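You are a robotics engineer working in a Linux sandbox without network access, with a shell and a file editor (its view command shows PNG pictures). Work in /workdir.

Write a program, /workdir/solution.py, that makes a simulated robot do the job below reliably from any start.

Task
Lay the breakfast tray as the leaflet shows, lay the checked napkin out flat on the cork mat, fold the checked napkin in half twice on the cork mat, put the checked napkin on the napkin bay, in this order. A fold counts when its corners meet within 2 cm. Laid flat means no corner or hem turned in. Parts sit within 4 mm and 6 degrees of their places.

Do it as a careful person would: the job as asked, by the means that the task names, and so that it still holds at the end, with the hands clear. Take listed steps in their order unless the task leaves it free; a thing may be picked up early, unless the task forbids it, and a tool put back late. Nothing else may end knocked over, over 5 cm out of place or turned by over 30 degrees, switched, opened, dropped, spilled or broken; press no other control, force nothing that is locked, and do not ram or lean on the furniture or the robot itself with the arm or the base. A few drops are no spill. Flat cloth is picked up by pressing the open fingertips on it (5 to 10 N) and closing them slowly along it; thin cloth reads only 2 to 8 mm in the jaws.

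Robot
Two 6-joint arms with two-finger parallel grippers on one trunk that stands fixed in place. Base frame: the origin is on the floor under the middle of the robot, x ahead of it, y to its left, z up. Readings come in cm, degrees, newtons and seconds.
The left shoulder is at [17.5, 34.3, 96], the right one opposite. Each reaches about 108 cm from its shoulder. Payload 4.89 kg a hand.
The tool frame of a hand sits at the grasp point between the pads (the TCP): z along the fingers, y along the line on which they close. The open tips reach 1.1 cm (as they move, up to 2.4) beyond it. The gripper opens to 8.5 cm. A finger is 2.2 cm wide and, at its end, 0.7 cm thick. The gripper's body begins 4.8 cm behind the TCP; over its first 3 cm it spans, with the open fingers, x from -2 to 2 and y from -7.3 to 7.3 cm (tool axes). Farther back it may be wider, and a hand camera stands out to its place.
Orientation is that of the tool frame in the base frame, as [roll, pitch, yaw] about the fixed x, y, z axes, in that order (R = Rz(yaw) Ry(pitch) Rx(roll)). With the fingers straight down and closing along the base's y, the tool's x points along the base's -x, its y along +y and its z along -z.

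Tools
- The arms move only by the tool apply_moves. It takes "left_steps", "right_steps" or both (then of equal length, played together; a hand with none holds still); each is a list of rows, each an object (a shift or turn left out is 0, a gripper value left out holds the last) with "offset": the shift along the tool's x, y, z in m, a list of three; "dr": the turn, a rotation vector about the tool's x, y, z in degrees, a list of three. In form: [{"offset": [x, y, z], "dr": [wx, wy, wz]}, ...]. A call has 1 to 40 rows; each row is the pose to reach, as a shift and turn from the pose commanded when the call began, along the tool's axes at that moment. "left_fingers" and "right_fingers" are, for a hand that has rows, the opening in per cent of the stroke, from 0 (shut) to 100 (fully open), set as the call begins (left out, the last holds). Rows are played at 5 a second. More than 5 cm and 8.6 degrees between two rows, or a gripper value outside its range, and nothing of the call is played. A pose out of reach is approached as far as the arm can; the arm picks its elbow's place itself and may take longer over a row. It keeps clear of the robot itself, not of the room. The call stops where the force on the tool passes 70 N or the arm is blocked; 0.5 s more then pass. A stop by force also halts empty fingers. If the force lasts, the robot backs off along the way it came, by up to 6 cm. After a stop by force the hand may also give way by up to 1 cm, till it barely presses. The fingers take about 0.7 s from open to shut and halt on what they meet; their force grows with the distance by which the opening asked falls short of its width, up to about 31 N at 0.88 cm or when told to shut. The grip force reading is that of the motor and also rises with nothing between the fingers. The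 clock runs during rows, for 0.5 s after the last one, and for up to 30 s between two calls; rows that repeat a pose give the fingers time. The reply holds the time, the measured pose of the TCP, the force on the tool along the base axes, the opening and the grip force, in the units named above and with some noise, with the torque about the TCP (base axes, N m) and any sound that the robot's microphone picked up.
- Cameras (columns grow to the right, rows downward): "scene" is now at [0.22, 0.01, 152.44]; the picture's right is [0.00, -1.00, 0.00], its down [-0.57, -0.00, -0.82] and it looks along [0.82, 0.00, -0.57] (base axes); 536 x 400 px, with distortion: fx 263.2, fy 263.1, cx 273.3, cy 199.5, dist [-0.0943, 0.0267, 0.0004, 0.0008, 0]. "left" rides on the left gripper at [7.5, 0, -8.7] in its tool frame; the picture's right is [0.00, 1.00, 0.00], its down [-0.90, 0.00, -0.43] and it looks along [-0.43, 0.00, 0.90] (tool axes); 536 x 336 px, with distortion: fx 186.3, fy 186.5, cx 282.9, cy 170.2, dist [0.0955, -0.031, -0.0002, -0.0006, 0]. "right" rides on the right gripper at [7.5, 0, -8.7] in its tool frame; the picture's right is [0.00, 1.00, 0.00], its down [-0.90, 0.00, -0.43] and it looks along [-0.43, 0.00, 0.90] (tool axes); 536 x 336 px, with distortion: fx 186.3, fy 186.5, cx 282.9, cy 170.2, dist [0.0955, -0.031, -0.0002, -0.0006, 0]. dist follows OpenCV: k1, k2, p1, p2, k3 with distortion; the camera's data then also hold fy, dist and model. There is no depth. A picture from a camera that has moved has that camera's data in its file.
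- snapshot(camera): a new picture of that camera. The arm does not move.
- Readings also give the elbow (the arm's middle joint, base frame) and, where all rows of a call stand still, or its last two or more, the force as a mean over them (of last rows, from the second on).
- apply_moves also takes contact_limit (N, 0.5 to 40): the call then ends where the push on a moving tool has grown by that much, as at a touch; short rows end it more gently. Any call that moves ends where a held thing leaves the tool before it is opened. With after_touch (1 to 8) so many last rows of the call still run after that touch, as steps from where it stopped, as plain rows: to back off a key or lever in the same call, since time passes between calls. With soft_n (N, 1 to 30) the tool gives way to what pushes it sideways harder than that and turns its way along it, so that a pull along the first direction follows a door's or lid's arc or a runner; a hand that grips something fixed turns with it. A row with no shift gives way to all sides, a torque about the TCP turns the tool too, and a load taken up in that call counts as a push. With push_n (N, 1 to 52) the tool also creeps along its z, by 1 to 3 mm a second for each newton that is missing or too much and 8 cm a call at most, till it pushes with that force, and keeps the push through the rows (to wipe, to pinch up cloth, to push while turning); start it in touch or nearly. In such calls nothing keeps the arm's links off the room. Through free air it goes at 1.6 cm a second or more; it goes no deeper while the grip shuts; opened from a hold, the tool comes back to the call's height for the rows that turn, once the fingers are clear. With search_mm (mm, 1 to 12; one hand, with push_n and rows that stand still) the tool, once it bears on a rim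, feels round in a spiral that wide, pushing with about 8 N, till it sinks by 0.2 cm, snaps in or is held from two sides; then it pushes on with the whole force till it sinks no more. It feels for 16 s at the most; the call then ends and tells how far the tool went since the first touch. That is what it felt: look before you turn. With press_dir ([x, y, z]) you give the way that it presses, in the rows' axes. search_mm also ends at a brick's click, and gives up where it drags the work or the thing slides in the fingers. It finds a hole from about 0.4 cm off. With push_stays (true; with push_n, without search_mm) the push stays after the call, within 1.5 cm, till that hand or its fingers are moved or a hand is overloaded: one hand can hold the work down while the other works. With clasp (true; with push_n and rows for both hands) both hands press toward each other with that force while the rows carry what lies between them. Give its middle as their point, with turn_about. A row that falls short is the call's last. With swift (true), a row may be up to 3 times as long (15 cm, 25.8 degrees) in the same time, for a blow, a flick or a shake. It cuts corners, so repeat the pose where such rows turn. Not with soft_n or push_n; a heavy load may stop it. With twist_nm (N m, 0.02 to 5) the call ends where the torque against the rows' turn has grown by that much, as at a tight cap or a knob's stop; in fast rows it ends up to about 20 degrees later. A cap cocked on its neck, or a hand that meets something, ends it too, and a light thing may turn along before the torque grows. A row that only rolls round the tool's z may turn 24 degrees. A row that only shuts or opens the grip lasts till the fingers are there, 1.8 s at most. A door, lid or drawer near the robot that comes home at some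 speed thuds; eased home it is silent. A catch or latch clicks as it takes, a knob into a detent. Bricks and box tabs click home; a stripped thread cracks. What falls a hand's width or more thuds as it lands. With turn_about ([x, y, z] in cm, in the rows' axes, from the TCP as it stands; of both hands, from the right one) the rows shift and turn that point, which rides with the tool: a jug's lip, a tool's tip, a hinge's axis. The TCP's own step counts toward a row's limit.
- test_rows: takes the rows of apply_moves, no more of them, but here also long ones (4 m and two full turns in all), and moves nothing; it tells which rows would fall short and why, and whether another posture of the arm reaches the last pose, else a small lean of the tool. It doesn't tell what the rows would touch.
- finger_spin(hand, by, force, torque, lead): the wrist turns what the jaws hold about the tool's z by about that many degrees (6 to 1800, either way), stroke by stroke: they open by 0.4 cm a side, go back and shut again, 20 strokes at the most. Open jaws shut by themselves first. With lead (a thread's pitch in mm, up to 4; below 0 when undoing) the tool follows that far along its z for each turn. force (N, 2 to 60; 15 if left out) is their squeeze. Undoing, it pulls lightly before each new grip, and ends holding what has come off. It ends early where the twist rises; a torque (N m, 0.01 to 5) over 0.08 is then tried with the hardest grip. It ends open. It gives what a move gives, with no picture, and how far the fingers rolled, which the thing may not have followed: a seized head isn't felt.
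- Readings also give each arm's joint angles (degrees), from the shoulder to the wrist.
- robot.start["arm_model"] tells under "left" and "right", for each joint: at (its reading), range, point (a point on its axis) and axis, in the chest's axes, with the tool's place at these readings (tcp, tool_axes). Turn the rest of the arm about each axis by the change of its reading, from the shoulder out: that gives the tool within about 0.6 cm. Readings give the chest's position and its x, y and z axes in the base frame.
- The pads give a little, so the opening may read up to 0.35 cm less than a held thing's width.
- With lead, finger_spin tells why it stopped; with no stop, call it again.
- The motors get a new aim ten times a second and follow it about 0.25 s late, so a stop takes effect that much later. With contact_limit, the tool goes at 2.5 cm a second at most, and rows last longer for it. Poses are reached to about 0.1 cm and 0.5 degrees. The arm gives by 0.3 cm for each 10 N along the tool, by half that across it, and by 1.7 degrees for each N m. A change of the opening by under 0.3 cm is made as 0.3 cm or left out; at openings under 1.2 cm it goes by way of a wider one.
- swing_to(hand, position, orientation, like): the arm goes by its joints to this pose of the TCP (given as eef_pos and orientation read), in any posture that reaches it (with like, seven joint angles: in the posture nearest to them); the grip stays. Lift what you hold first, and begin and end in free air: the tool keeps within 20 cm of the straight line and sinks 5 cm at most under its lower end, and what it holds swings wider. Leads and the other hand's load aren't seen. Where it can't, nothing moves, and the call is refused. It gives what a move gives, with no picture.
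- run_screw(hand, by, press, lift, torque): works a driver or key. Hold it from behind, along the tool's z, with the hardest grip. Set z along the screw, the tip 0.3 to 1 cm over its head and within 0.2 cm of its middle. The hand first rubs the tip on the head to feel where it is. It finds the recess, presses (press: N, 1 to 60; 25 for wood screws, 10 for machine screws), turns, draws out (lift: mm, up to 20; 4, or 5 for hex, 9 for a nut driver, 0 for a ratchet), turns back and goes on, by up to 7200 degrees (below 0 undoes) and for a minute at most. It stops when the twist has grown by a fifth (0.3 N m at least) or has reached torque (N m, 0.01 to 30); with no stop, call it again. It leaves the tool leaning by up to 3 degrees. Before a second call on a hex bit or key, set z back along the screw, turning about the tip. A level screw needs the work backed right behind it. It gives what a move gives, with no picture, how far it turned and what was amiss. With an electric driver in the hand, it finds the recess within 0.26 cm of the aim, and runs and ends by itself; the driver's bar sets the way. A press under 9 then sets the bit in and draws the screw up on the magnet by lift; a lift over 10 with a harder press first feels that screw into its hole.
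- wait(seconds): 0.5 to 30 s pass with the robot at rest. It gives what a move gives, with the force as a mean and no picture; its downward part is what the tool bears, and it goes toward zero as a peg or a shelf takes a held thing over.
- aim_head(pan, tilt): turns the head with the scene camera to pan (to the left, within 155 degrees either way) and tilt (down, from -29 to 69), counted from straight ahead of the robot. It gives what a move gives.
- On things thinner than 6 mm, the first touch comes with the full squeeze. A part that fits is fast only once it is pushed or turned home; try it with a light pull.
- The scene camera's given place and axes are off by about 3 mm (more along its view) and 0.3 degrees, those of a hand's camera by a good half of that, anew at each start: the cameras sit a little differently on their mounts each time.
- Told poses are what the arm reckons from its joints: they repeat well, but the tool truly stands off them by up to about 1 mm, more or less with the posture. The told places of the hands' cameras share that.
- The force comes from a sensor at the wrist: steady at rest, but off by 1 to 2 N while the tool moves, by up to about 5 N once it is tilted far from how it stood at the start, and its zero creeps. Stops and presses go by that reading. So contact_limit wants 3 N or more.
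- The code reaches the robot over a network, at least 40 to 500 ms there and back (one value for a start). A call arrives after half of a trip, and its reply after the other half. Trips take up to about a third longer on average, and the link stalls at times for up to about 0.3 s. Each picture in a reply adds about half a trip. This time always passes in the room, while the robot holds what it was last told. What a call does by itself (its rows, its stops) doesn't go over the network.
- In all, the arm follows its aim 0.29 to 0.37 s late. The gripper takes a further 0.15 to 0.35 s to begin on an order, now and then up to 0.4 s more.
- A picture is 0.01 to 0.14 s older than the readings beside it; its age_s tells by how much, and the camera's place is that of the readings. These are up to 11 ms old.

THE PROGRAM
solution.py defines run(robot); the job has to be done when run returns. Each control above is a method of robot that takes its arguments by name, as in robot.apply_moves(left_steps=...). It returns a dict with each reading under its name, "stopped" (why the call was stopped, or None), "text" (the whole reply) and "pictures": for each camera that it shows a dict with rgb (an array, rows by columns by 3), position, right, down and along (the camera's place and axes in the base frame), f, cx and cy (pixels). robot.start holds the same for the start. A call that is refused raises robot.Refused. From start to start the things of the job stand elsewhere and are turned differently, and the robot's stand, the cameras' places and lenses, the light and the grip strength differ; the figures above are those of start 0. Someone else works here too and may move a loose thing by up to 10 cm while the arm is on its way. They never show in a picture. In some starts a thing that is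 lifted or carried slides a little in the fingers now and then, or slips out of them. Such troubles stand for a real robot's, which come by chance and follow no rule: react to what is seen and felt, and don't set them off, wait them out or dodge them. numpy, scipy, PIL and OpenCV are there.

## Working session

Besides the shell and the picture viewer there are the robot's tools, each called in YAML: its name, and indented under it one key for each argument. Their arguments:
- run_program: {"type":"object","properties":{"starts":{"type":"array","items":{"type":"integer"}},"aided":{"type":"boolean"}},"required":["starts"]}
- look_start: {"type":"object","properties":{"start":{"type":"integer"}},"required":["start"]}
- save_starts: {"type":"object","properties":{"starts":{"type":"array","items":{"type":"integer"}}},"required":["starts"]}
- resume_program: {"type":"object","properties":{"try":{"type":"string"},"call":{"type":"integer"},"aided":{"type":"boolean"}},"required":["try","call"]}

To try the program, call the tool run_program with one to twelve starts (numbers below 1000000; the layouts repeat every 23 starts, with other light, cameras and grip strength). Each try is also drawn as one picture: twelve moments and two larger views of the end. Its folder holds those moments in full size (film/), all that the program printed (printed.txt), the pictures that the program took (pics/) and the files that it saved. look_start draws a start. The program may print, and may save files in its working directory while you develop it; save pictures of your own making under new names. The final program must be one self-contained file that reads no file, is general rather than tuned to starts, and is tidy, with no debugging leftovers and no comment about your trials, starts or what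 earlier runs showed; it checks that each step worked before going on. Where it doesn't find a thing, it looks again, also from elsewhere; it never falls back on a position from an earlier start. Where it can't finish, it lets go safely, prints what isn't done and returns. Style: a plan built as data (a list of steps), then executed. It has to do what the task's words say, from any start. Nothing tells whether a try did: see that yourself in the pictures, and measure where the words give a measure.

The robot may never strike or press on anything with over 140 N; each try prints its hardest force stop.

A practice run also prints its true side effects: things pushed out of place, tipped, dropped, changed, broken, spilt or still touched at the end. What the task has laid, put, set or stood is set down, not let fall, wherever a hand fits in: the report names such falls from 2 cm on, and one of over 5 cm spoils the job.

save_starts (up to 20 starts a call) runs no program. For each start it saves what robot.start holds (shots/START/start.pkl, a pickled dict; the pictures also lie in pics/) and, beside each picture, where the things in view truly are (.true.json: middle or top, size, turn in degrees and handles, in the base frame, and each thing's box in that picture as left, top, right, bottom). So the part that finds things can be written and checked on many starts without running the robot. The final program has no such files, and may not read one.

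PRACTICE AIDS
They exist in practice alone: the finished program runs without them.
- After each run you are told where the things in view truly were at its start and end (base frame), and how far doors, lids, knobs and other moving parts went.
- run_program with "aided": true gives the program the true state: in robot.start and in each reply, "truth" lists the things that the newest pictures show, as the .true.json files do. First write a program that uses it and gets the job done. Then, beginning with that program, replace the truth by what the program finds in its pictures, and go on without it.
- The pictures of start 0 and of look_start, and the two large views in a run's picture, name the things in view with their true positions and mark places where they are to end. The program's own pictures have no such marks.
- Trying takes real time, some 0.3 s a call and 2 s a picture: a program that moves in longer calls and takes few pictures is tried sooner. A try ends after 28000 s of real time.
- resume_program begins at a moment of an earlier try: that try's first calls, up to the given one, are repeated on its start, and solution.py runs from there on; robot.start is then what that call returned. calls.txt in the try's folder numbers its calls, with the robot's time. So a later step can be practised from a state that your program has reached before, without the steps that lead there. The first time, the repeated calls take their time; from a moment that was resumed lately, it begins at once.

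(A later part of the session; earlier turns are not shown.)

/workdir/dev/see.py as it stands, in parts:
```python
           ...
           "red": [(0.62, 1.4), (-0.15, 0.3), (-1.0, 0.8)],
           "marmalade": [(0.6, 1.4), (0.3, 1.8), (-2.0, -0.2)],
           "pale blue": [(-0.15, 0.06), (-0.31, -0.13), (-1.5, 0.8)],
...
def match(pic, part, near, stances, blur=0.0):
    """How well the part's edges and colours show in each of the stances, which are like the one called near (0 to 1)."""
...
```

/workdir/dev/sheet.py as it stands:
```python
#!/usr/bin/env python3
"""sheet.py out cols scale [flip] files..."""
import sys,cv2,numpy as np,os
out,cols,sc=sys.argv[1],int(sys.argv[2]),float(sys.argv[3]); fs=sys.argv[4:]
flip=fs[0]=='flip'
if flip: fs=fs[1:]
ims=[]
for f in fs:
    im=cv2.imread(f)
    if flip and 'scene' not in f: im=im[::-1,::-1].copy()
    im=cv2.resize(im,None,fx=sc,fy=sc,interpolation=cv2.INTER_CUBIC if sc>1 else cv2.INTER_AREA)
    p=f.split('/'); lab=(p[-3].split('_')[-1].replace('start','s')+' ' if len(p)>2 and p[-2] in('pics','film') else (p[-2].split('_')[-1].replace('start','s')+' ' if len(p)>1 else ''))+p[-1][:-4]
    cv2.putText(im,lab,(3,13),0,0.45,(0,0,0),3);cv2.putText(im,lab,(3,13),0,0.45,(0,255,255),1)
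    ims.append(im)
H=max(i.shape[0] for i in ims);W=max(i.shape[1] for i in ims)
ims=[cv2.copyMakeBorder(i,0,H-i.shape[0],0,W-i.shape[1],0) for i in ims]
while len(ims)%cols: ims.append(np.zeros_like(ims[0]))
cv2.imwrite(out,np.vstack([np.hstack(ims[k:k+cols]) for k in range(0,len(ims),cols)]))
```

```bash
cd /workdir; cat dev/lg.sh dev/sm.sh dev/rel.py dev/rel2.py dev/pk.py
```

```text
#!/bin/bash
# lg.sh rundir : compact log
sed -E 's/ F\[[^]]*\]//g; s/,-?[0-9.]+,-?[0-9.]+,-?[0-9.]+\] g/] g/g' /workdir/runs/$1/log.txt | cut -c1-${2:-300}
#!/bin/bash
# sm.sh run pattern starts... : filtered log
r=$1; p=$2; shift; shift
for s in "$@"; do echo "== $s"; grep -E "$p" /workdir/runs/${r}_start$s/log.txt | sed -E 's/ F\[[^]]*\]//g; s/np\.float64\(([^)]*)\)/\1/g; s/,-?[0-9.]+,-?[0-9.]+,-?[0-9.]+\] g/] g/g; s/, /,/g' | cut -c1-${W:-200}; done
"""rel.py run starts...: corners relative to their mean at the tagged lines"""
import sys,re,json,numpy as np
for s in sys.argv[2:]:
    out=[]
    for l in open(f'/workdir/runs/{sys.argv[1]}_start{s}/log.txt'):
        m=re.match(r'\[\S+ c(\d+)\] (variant.*|FLAT|STRIP|SQUARE|TURNED|SLID|END|IRONED)',l)
        if not m: continue
        if m.group(2).startswith('variant'): out.append(m.group(2)[8:]); continue
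        c=np.array(json.loads(re.findall(r'\[\[.*\]\]',l)[-1])); tag=m.group(2)
        f=lambda v:','.join(f'{x:.1f}' for x in v)
        if tag=='FLAT': out.append(f'FLAT c{m.group(1)} z '+f(c[np.argsort(c[:,0]),2]-74))
        elif tag=='STRIP':
            c=c[np.argsort(c[:,1])]; out.append('STRIP '+' '.join(f(c[k,:2]-c[k+1,:2])+' z'+f(c[k:k+2,2]-74) for k in (0,2)))
        else:
            d=c[:,None]-c[None]; out.append(f'\n   {tag} {np.linalg.norm(d[...,:2],axis=-1).max():.1f}/{np.linalg.norm(d,axis=-1).max():.1f} '+' | '.join(f(x) for x in c-np.r_[c.mean(0)[:2],c[:,2].min()]))
    print(s,*out)
import sys,re,json,numpy as np
for s in sys.argv[4:]:
    on=False; print('==',s)
    for l in open(f'/workdir/runs/{sys.argv[1]}_start{s}/log.txt'):
        if re.search(sys.argv[2],l): on=True
        m=re.match(r'\[\S+ c(\d+)\] ('+sys.argv[3]+')',l)
        if not(on and m): continue
        c=np.array(json.loads(re.findall(r'\[\[.*\]\]',l)[-1])); f=lambda v:','.join(f'{x:.1f}' for x in v)
        d=c[:,None]-c[None]; print(f' c{m.group(1)} {m.group(2):8} {np.linalg.norm(d[...,:2],axis=-1).max():.1f}/{np.linalg.norm(d,axis=-1).max():.1f} '+' | '.join(f(x) for x in c-np.r_[c.mean(0)[:2],c[:,2].min()]), '@',f(c.mean(0)))
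"""pk.py out cols scale run:tagregex ... : hand pictures by tag / negative index"""
import sys,json,glob,re,subprocess
fs=[]
for a in sys.argv[4:]:
    d,pat=a.split(':'); d='/workdir/runs/'+d
    T=json.load(open(d+'/truths.json')); P=sorted(glob.glob(d+'/pics/*.png'))
    P=P[-len(T):] if len(P)>=len(T) else P
    if re.match(r'^[-0-9,]+$',pat): fs+=[P[int(i)] for i in pat.split(',')]
    elif pat[0]=='c' and pat[1].isdigit(): fs+=[p for p,t in zip(P,T) if t['n'] in map(int,pat[1:].split(','))]
    else: fs+=[p for p,t in zip(P,T) if re.search(pat,t.get('tag','')+' '+t['cam'])]
subprocess.run(['python3','/workdir/dev/sheet.py',*sys.argv[1:4],'flip',*fs])
```

View /workdir/start0/pics/000_scene.png

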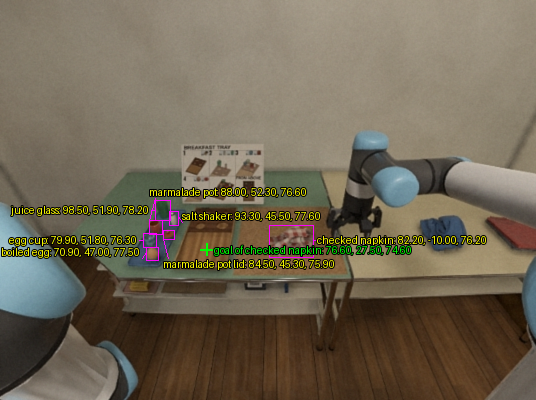

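```bash
cd /workdir; ls runs | tail -30 | tr '\n' ' '; ls runs/048_start0; cat dev/fold_old5.py | sed -n '/def take_hem/,$p'; diff dev/fold_old5.py dev/fold.py | head -80
```

```text
044_start2 045_start18 045_start2 045_start6 045_start7 046_start2 047_start0 047_start1 047_start13 047_start15 047_start18 047_start19 047_start2 047_start21 047_start3 047_start5 047_start6 047_start7 048_start0 048_start100 048_start101 048_start102 048_start103 048_start104 048_start105 048_start106 048_start107 048_start18 048_start26 048_start29 calls.txt
film
film.png
log.txt
pics
printed.txt
solution.py
truths.json
    def take_hem(self, poses):
        """Scoops up the hem that overhangs the table's edge with the lower fingers, and shuts them on it."""
        body, edge, gap = self.body, self.table.mat[0] + TABLE_EDGE, 4.2

        def nose(q, gap, back, height):
            r = axes(q)
            tip = tip_reach(gap) * r[:, 2] - np.sign(r[2, 1]) * gap / 2 * r[:, 1] + np.sign(r[0, 0]) * 1.1 * r[:, 0]
            return np.r_[edge - back - tip[0], q[1], TABLE_Z + height - tip[2], q[3:]]

        body.move({h: [nose(q + [0, 0, 0, 0, -25, 0], gap, 3.2, 8), nose(q + [0, 0, 0, 0, -12, 0], gap, 3.2, 0), nose(q + [0, 0, 0, 0, -4, 0], gap, 2.9, -2.6), nose(q, gap, 1.0, -2.6)]
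                   for h, q in poses.items()}, {h: gap for h in poses}, rest=1)
        shots("before", list(poses))
        body.move({h: nose(q, gap, 0.15, -2.6) for h, q in poses.items()}, step=0.4, rest=1)
        rep("at face", list(poses))
        body.move({h: nose(q, gap, 0.15, -0.2) for h, q in poses.items()}, step=0.8, rest=1)
        shots("scooped", list(poses))
        body.move({h: nose(q, 0, 0.15, 0.5) for h, q in poses.items()}, {h: 0 for h in poses}, step=0.3, rest=2)
        shots("taken", list(poses))
        self.check_grip(poses)

    def hem_corner(self, hand, near):
        """Where the near hem and the side of the cloth meet, on that hand's side."""
        view = ClothView(self.body.snap(hand), self.table.mat, near, 11.0, 0.07)
        x, y = ((view.outline(view.cloth) - near) * [1, SIDE[hand]]).T
        hem = np.median(x[(x < 4) & (y < -2) & (y > -6.5)])
        side = np.median(y[(x > hem + 1.5) & (x < hem + 4.5) & (y > -4)])
        return near + [hem, SIDE[hand] * side]

    def fold_again(self):
        body, mat = self.body, self.table.mat
        edge = np.array([mat[0] + TABLE_EDGE, np.clip(0, mat[1] - 13, mat[1] + 13)])
        view = self.survey()
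        quad, way = view.quad(), view.grain()
        rep(f"STRIP {view.area:.0f} {way:.1f} {quad.sides.round(1)} {quad.short.round(1)} {(quad.middle - mat).round(1)}", [])
        middle = edge + [NAPKIN / 2 + 3, 0]
        self.slide(quad.middle, [(np.array([middle[0], quad.middle[1]]), 0), (middle, -90 - way)])
        quad, way = self.see_folded(middle - [2, 0], 33, "TURNED")
        self.slide(quad.tips[1:3].mean(0) + 9 * unit(way), [(edge + [9 - OVERHANG, 0], -way)])
        rep("SLID", [])
        body.move({"left": hem_pair(edge, 16, 55)["left"], "right": moved(hem_pair(edge, 16, 55)["right"], [0, -6, 0])})
        self.take_hem(hem_pair(edge, 0, LEVEL_DIP))
        body.move(together([hem_pair(edge + [s, 0], z, dip) for s, z, dip in ((0, 4, 25), (1, 14, 60), (0, 27, 90), (-3.5, 31, 90), (-3.5, 23, 90))]), step=3.5, rest=2)
        shots("hung")
        self.check_grip()
        body.move(together([hem_pair(edge + [s, 0], z, dip) for s, z, dip in ((3, 22, 90), (12, 19, 90), (23, 17, 90))]), step=2.5, rest=1)
        shots("drawn")
        body.move(together([hem_pair(edge + [s, 0], z, dip) for s, z, dip in ((22, 12.5, 80), (16, 7.5, 60))]), step=2, rest=2)
        left, right = (self.hem_corner(h, edge + [5, SIDE[h] * NAPKIN / 4]) for h in HANDS)
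        rep(f"B {left.round(2)} {right.round(2)}", [])
        way = heading(left - right) - 90
        end = (left + right) / 2 + (OVERHANG - 0.2) * unit(way)
        body.move(together([hem_pair(end + s * unit(way), z, dip, way) for s, z, dip in ((4, 3.5, 45), (0, 1.7, 35))]), step=1.5, rest=1)
        shots("laid")
        self.let_go(HANDS, 1.8)

    def carry_to_bay(self):
        body, mat, bay = self.body, self.table.mat, self.table.tray + BAY
        edge = np.array([mat[0] + TABLE_EDGE, np.clip(0, mat[1] - 13, mat[1] + 13)])
        quad, way = self.see_folded(edge + [12, 0], 27, "SQUARE")
        edge[1] -= 4
        self.slide(quad.tips[1] + 7 * unit(way) - 7.5 * unit(way + 90), [(edge + [7 - OVERHANG - 0.2, 0], -way)])
        rep(f"SLID {misfit(body)}", [])
        spot = edge + [0, 7.5 - 2.2]

        def hand(c, z, dip, way=0.0):
            return hem_pose("left", c, z, dip, way, -way)

        body.move({"left": hand(spot, 14, 55)})
        self.take_hem({"left": hand(spot, 0, LEVEL_DIP)})
        body.move({"left": [hand(spot, 4, 25, -20), hand(spot + [5, -3], 14, 60, -45), hand(spot + [10, -2], 22, 85, -45)]}, step=2.5)
        end, out = bay + (NAPKIN / 4 - 2.2) * np.array([-1, 1]), unit(-45)
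        body.move({"left": hand(end + 20 * out, 22, 85, -45)}, step=2.5, rest=3)
        shots("hung", ["left"])
        body.move({"left": [hand(end + 16 * out, 15, 75, -45), hand(end + 7 * out, 6, 58, -35), hand(end, 2.4, 42, -5)]}, step=2, rest=1)
        shots("in bay", ["left"])
        self.let_go(["left"], 1.8)
        self.look("left", bay, 24, 0)
        rep(f"END {misfit(body)} {(truth_corners(body).mean(0)[:2] - bay).round(1)}", [])
5,30c5,7
< TABLE_EDGE = -23.5      # from the mat's middle
< 
< 
< @dataclass
< class Hold:
<     """How two hands hold the cloth along a line: half their distance, their lean toward each other, the pinch's width."""
<     half: float
<     splay: float
<     gap: float
<     yaws: dict
< 
<     def poses(self, centre, height, way, tilt=0.0):
<         """The line runs across the heading way; the fingers lean that way by tilt, or more if the arms need it."""
<         for lean in np.arange(tilt, 50, 2.0):
<             poses = {h: tips_at(pose(np.zeros(3), way + self.yaws[h], lean * unit(way) - SIDE[h] * self.splay * unit(way + 90)),
<                                 centre + SIDE[h] * self.half * unit(way + 90), height) for h in HANDS}
<             if all(reaches(h, q, ARM_REACH - 0.3) for h, q in poses.items()):
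<                 return poses
<         raise Trouble(f"the arms do not reach the napkin at {centre.round()}, {height}")
< 
< 
< SHEET = Hold(13.3, 0.0, 3.4, {"left": -90, "right": 90})
< STRIP = Hold(6.1, 14.0, 7.8, {"left": -90, "right": -90})
< 
< 
< OVERHANG, LEVEL_DIP = 2.4, 10.0
---
> TABLE_EDGE = -22.8      # from the mat's middle
> OVERHANG, LEVEL_DIP, SCOOP_GAP, HEM_INSET = 2.3, 10.0, 4.6, 2.3
> SHEET, STRIP, SQUARE = np.array([[31.1, 31.1], [15.7, 31.1], [15.9, 15.7]])
36c13
<     for d in dip + np.arange(50.0) * np.sign(30 - dip):
---
>     for d in dip + np.arange(50.0) * np.sign(33 - dip):
44,45c21,25
< def hem_pair(centre, height, dip, way=0.0):
<     return {h: hem_pose(h, centre + SIDE[h] * 5.4 * unit(way + 90), height, dip, way, -12 * SIDE[h]) for h in HANDS}
---
> def nose_at(q, gap, x, height):
>     """The level pose, moved so that the foremost corner of the lower fingertip is at x and that high over the table."""
>     r = axes(q)
>     nose = r @ [1.1 * np.sign(r[0, 0]), -gap / 2 * np.sign(r[2, 1]), tip_reach(gap)]
>     return np.r_[x - nose[0], q[1], TABLE_Z + height - nose[2], q[3:]]
49c29
<     push = 7
---
>     """The napkin is slid till a hem overhangs the table's edge, where the fingers can take all its layers by their faces."""
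51,94c31,48
<     def take_line(self, hold, middle, way):
<         """Pinches the cloth at two points of a line, and lifts it a little."""
<         body = self.body
<         body.raise_to(HANDS, TABLE_Z + 11)
<         body.move({h: within_reach(h, moved(q, [-4, 10 * SIDE[h], 0])) for h, q in hold.poses(middle, 11, way).items()}, {h: STROKE for h in HANDS})
<         body.move(hold.poses(middle, 6, way), rest=1)
<         poses = hold.poses(middle, 0, way)
<         for h, q in poses.items():
<             spot = middle + SIDE[h] * (hold.half - 1) * unit(way + 90)
<             shift = ClothView(body.snap(h), self.table.mat, spot, 12, 0.07).on_line(spot, way, 4) - spot
<             log("line", spot, shift)
<             poses[h] = moved(q, shift)
<         self.pinch(poses, hold.gap, push=self.push if hold is STRIP else 7)
<         self.check_grip()
< 
<     def fold(self, hold, middle, way, y):
<         """Lifts the cloth by its middle line, hangs it in front of the table, and draws it back on over the edge."""
<         body = self.body
<         self.take_line(hold, middle, way)
<         hang, edge = (NAPKIN - hold.gap) / 2, np.array([self.table.mat[0] + TABLE_EDGE, y])
<         front = edge - [3.5, 0]
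<         body.move(together([hold.poses(middle, z, way) for z in (3, 9)] + [
<             hold.poses(middle + s * (front - middle), hang + z, way * (1 - s)) for s, z in ((0.1, 1), (0.4, 3), (0.7, 3), (1, 3))]), step=3)
<         body.move(hold.poses(front, hang - 6, 0), step=3, rest=2)
<         shots("hung")
<         self.check_grip()
<         body.move(together([hold.poses(edge + [s, 0], z, 0, tilt) for s, z, tilt in
<                             ((2, hang - 7, -10), (9, 3, -25), (hang + 3.5, 1.0, -35))]), step=2, rest=1)
<         rep("laid")
<         body.stay(HANDS, 2.2, rows=4)
<         body.go({h: within_reach(h, moved(body.at(h), [4, 0, 5.5])) for h in HANDS}, step=1.8)
```

```bash
cd /workdir/runs; grep -h "stance" 048_start*/log.txt | sed -E 's/^\[[^]]*\] +stance //; s/marmalade //; s/, /,/g' | python3 -c "
import sys,re,json,numpy as np
for l in sys.stdin:
    m=re.match(r'([a-z ]+) ([\d.]+) (\[.*?\]) ([\d.]+) (\[.*?\]) (\[.*?\]|None) (.*)',l)
    if not m: print(l); continue
    u,t=json.loads(m[3]),json.loads(m[5])
    print(m[1][-5:],m[2],'z%.1f'%u[2],'|',m[4],'z%.1f'%t[2],'tilt %.0f'%np.hypot(*t[3:]),'| true',m[7].strip(),end=' ;; ')
"; echo; grep -h "FINAL boiled" 048_start*/log.txt | awk '{print $NF}' | tr '\n' ' '; grep -l "left the tool" */log.txt | tr '\n' ' '
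```

```text
haker 0.59 z74.8 | 0.59 z74.8 tilt 0 | true 0 ;; glass 0.49 z74.6 | 0.49 z74.6 tilt 1 | true 0 ;; d egg 0.61 z77.2 | 0.62 z81.5 tilt 157 | true 1 ;; t lid 0.6 z78.2 | 0.6 z78.2 tilt 0 | true 0 ;; d egg 0.52 z75.2 | 0.56 z79.0 tilt 154 | true 1 ;; d egg 0.52 z75.2 | 0.56 z79.0 tilt 152 | true 1 ;; d egg 0.52 z75.3 | 0.56 z79.0 tilt 153 | true 1 ;; g cup 0.67 z74.3 | 0.67 z74.3 tilt 5 | true 0 ;; d egg 0.53 z74.6 | 0.64 z75.0 tilt 63 | true 105 ;; haker 0.57 z75.5 | 0.58 z75.4 tilt 1 | true 0 ;; haker 0.58 z74.8 | 0.58 z74.8 tilt 0 | true 0 ;; glass 0.51 z74.3 | 0.52 z74.5 tilt 3 | true 0 ;; glass 0.42 z74.7 | 0.55 z75.0 tilt 13 | true 15 ;; glass 0.53 z74.5 | 0.53 z74.5 tilt 1 | true 0 ;; pot 0.71 z74.5 | 0.71 z74.5 tilt 1 | true 0 ;; pot 0.71 z74.4 | 0.72 z74.4 tilt 1 | true 0 ;; g cup 0.72 z74.4 | 0.72 z74.3 tilt 3 | true 0 ;; g cup 0.72 z74.4 | 0.72 z74.3 tilt 3 | true 0 ;; g cup 0.73 z74.4 | 0.73 z74.4 tilt 3 | true 0 ;; t lid 0.38 z75.0 | 0.44 z75.5 tilt 89 | true 0 ;; t lid 0.36 z75.0 | 0.41 z74.2 tilt 94 | true 0 ;; t lid 0.33 z74.8 | 0.38 z74.8 tilt 68 | true 0 ;; t lid 0.37 z75.0 | 0.42 z74.8 tilt 96 | true 0 ;; t lid 0.37 z75.3 | 0.48 z74.4 tilt 90 | true 0 ;; t lid 0.36 z74.2 | 0.38 z75.2 tilt 86 | true 0 ;; t lid 0.37 z74.1 | 0.43 z75.4 tilt 92 | true 0 ;; t lid 0.36 z74.3 | 0.47 z74.7 tilt 92 | true 0 ;; glass 0.54 z74.5 | 0.54 z74.5 tilt 1 | true 0 ;; glass 0.56 z74.6 | 0.56 z74.6 tilt 0 | true 0 ;; glass 0.54 z74.6 | 0.54 z74.6 tilt 0 | true 0 ;; pot 0.57 z74.4 | 0.6 z74.7 tilt 8 | true 16 ;; pot 0.68 z74.6 | 0.68 z74.6 tilt 0 | true 0 ;; d egg 0.5 z77.2 | 0.52 z81.5 tilt 151 | true 0 ;; d egg 0.5 z77.2 | 0.51 z81.6 tilt 156 | true 0 ;; d egg 0.49 z77.2 | 0.52 z81.6 tilt 153 | true 0 ;; d egg 0.5 z77.2 | 0.51 z81.6 tilt 154 | true 0 ;; t lid 0.5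 z74.6 | 0.53 z75.3 tilt 20 | true 9 ;; t lid 0.61 z78.2 | 0.61 z78.2 tilt 0 | true 0 ;; g cup 0.66 z74.3 | 0.66 z74.4 tilt 2 | true 0 ;; d egg 0.58 z74.0 | 0.58 z78.3 tilt 163 | true 2 ;; pot 0.64 z74.2 | 0.65 z74.3 tilt 8 | true 0 ;; g cup 0.72 z74.7 | 0.72 z74.6 tilt 0 | true 0 ;; g cup 0.72 z74.6 | 0.72 z74.6 tilt 2 | true 0 ;; g cup 0.72 z74.8 | 0.72 z74.9 tilt 11 | true 13 ;; g cup 0.72 z74.8 | 0.72 z74.9 tilt 11 | true 13 ;; g cup 0.7 z74.7 | 0.72 z75.0 tilt 12 | true 11 ;; g cup 0.7 z74.7 | 0.72 z75.0 tilt 12 | true 11 ;; g cup 0.7 z74.7 | 0.72 z75.2 tilt 17 | true 17 ;; t lid 0.56 z78.7 | 0.57 z78.7 tilt 6 | true 9 ;; d egg 0.6 z77.5 | 0.62 z81.7 tilt 146 | true 1 ;; d egg 0.62 z77.5 | 0.64 z81.6 tilt 146 | true 1 ;; d egg 0.59 z78.0 | 0.61 z77.9 tilt 17 | true 8 ;; d egg 0.61 z77.7 | 0.63 z82.2 tilt 166 | true 8 ;; d egg 0.6 z78.0 | 0.62 z77.9 tilt 15 | true 10 ;; d egg 0.6 z77.8 | 0.63 z77.5 tilt 13 | true 10 ;; d egg 0.61 z78.0 | 0.62 z78.0 tilt 12 | true 11 ;; haker 0.6 z74.7 | 0.6 z74.7 tilt 1 | true 0 ;; glass 0.49 z74.6 | 0.5 z74.6 tilt 0 | true 0 ;; d egg 0.61 z77.9 | 0.62 z77.9 tilt 9 | true 11 ;; t lid 0.56 z78.7 | 0.57 z78.8 tilt 8 | true 9 ;; haker 0.35 z75.0 | 0.35 z75.0 tilt 0 | true 0 ;; glass 0.52 z74.6 | 0.52 z74.6 tilt 1 | true 0 ;; d egg 0.59 z76.7 | 0.62 z76.5 tilt 20 | true 1 ;; t lid 0.58 z78.3 | 0.58 z78.3 tilt 0 | true 0 ;;     self.travel(view_pose("left",np.r_[target[:2],WELL_TOP],distance,yaw))


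1 1 52 2 1 0 1 1 2 11 1 1 009_start0/log.txt 009_start7/log.txt 022_start0/log.txt 032_start0/log.txt 032_start3/log.txt 032_start6/log.txt 038_start4/log.txt 041_start4/log.txt 041_start5/log.txt 047_start6/log.txt 048_start102/log.txt 048_start18/log.txt 
```

```bash
cd /workdir/runs; for d in 032_start0 032_start3 032_start6 038_start4 041_start4 041_start5 047_start6; do echo "== $d"; grep -B2 -A1 "left the tool" $d/log.txt | sed -E 's/ F\[[^]]*\]//g; s/,-?[0-9.]+,-?[0-9.]+,-?[0-9.]+\] g/] g/g; s/, /,/g' | cut -c1-150 | head -8; done; grep -h -i -E "slid|slip" 0[2-4]*/printed.txt | head
```

```text
== 032_start0
[67.5 c33] aim right [69.55,-16.74] 0.92 [([69.77,-16.73],np.float64(1.0))]
[73.4 c36] pushed: l [81.6,9.2,76.4] g3.49/0.6 | r [71.6,-14.9,76.3] g3.49/1.3 [[70.0,-15.3,74.1],[81.2,10.7,74.1],[87.4,-0.3,74.1],[96.0,-26.7,75.3]]
[77.1 c38]    stop: stopped in row 1 (right hand): the held thing left the tool; the commanded pose is now the measured one
[77.1 c38] pinched: l [81.5,9.0,77.6] g0.15/30.7 | r [71.5,-14.8,77.6] g0.0/25.1 [[71.3,-14.9,75.1],[81.7,9.2,75.2],[87.3,-0.2,74.1],[95.3,-26.5,75.2]
== 032_start3
[125.4 c63] aim right [61.73,-22.76] 0.78 []
[129.4 c65] pushed: r [63.0,-23.1,76.4] g3.5/0.6 [[58.9,-24.3,73.6],[72.3,-16.6,74.0],[96.3,-35.9,74.7],[72.2,-30.7,74.5]] 0.4
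[134.4 c67]    stop: stopped in row 1 (right hand): the held thing left the tool; the commanded pose is now the measured one
[134.4 c67] pinched: r [63.0,-23.1,77.7] g0.0/21.1 [[58.8,-24.2,72.9],[71.7,-16.3,74.1],[95.6,-35.8,74.1],[70.7,-30.4,74.5]] 0.4
== 032_start6
[105.9 c53] pushed: l [74.5,3.0,76.3] g3.36/0.7 | r [73.4,-23.5,76.3] g3.44/0.2 [[102.4,-3.0,74.3],[101.9,-25.9,75.0],[72.2,-24.5,74.1],[73.5,4.0,74.1
[110.5 c55] pinched: l [74.4,3.0,77.6] g0.16/39.1 | r [73.3,-23.5,77.6] g0.08/38.7 [[101.8,-2.5,74.1],[100.9,-26.1,75.0],[73.3,-23.5,75.3],[74.3,3.0,7
[113.0 c56]    stop: stopped in row 9 (right hand): the held thing left the tool; the commanded pose is now the measured one
[113.0 c56] TROUBLE stopped in row 9 (right hand): the held thing left the tool; the commanded pose is now the measured one
[124.5 c60] let go: l [88.8,-12.5,82.3] g2.96/0.1 | r [62.9,-48.0,105.0] g3.01/0.0 [[75.5,-1.6,74.1],[86.9,-15.2,74.5],[69.7,-18.3,74.1],[93.3,-18.7,7
== 038_start4
[199.2 c4] gathered g 2.11 2.01 Fz 7.9 6.4 z 76.74 along [-2.84,-2.72,3.11,3.02] across [0.08,0.14,0.36,0.39] z [74.9,74.1,75.4,74.1]
[200.4 c5]    stop: stopped in row 1 (left hand): the held thing left the tool; the commanded pose is now the measured one
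[200.4 c5] eased g 2.08 1.95 Fz 0.0 0.4 z 76.94 along [-2.84,-2.72,2.98,3.02] across [0.08,0.14,0.3,0.39] z [74.9,74.1,75.4,74.1]
== 041_start4
[13.9 c9] pushed: r [93.3,-17.5,76.5] g3.4/0.9 [[75.9,-15.2,74.1],[84.4,-24.1,74.2],[94.5,-18.2,74.1],[78.9,-3.4,74.1]] 0.26
[16.3 c10] shut: r [93.3,-17.5,76.6] g0.0/34.0 [[75.9,-15.2,74.1],[84.4,-24.1,74.2],[94.1,-18.3,74.0],[78.9,-3.3,74.1]] 0.28
[17.4 c11]    stop: stopped in row 1 (right hand): the held thing left the tool; the commanded pose is now the measured one
[17.4 c11] pinched: r [93.3,-17.5,77.7] g0.0/33.9 [[75.9,-15.2,74.1],[84.4,-24.1,74.2],[95.5,-18.5,74.1],[78.9,-3.3,74.1]] 0.28
== 041_start5
[36.3 c18] pushed: l [77.5,0.6,76.5] g3.44/1.1 [[67.7,-14.9,74.1],[60.0,-5.3,69.8],[73.7,-4.7,74.1],[95.1,-22.0,76.7]] 0.64
[38.9 c19] shut: l [77.6,0.6,76.6] g0.0/18.4 [[68.3,-14.0,74.1],[59.8,-4.3,70.6],[74.2,-3.7,74.1],[95.1,-22.0,76.7]] 0.64
[40.3 c20]    stop: stopped in row 1 (left hand): the held thing left the tool; the commanded pose is now the measured one
[40.3 c20] pinched: l [77.5,0.7,77.7] g0.0/18.8 [[68.3,-14.1,74.1],[59.8,-4.3,70.6],[74.4,-3.4,74.1],[95.1,-22.0,76.7]] 0.65
== 047_start6
[118.0 c55] pushed: l [74.9,-12.7,76.4] g3.44/0.5 [[103.5,-21.4,74.1],[74.0,-20.0,74.2],[76.2,-10.3,74.0],[84.5,-16.0,74.7]] 0.34
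[121.2 c56] shut: l [74.9,-12.8,76.6] g0.0/29.9 [[103.6,-21.5,74.1],[74.2,-19.3,74.2],[75.9,-11.4,74.1],[84.6,-15.4,74.6]] 0.33
[122.5 c57]    stop: stopped in row 1 (left hand): the held thing left the tool; the commanded pose is now the measured one
[122.5 c57] pinched: l [74.8,-12.8,77.7] g0.0/29.7 [[103.7,-21.6,74.1],[74.3,-19.5,74.1],[76.1,-10.2,74.1],[85.0,-15.5,74.4]] 0.34
s not slide to the table's edge")
<run_path>.Trouble: the napkin does not slide to the table's edge
s not slide to the table's edge")
<run_path>.Trouble: the napkin does not slide to the table's edge
s not slide to the table's edge")
<run_path>.Trouble: the napkin does not slide to the table's edge
s not slide to the table's edge")
<run_path>.Trouble: the napkin does not slide to the table's edge
s not slide to the table's edge")
<run_path>.Trouble: the napkin does not slide to the table's edge
```

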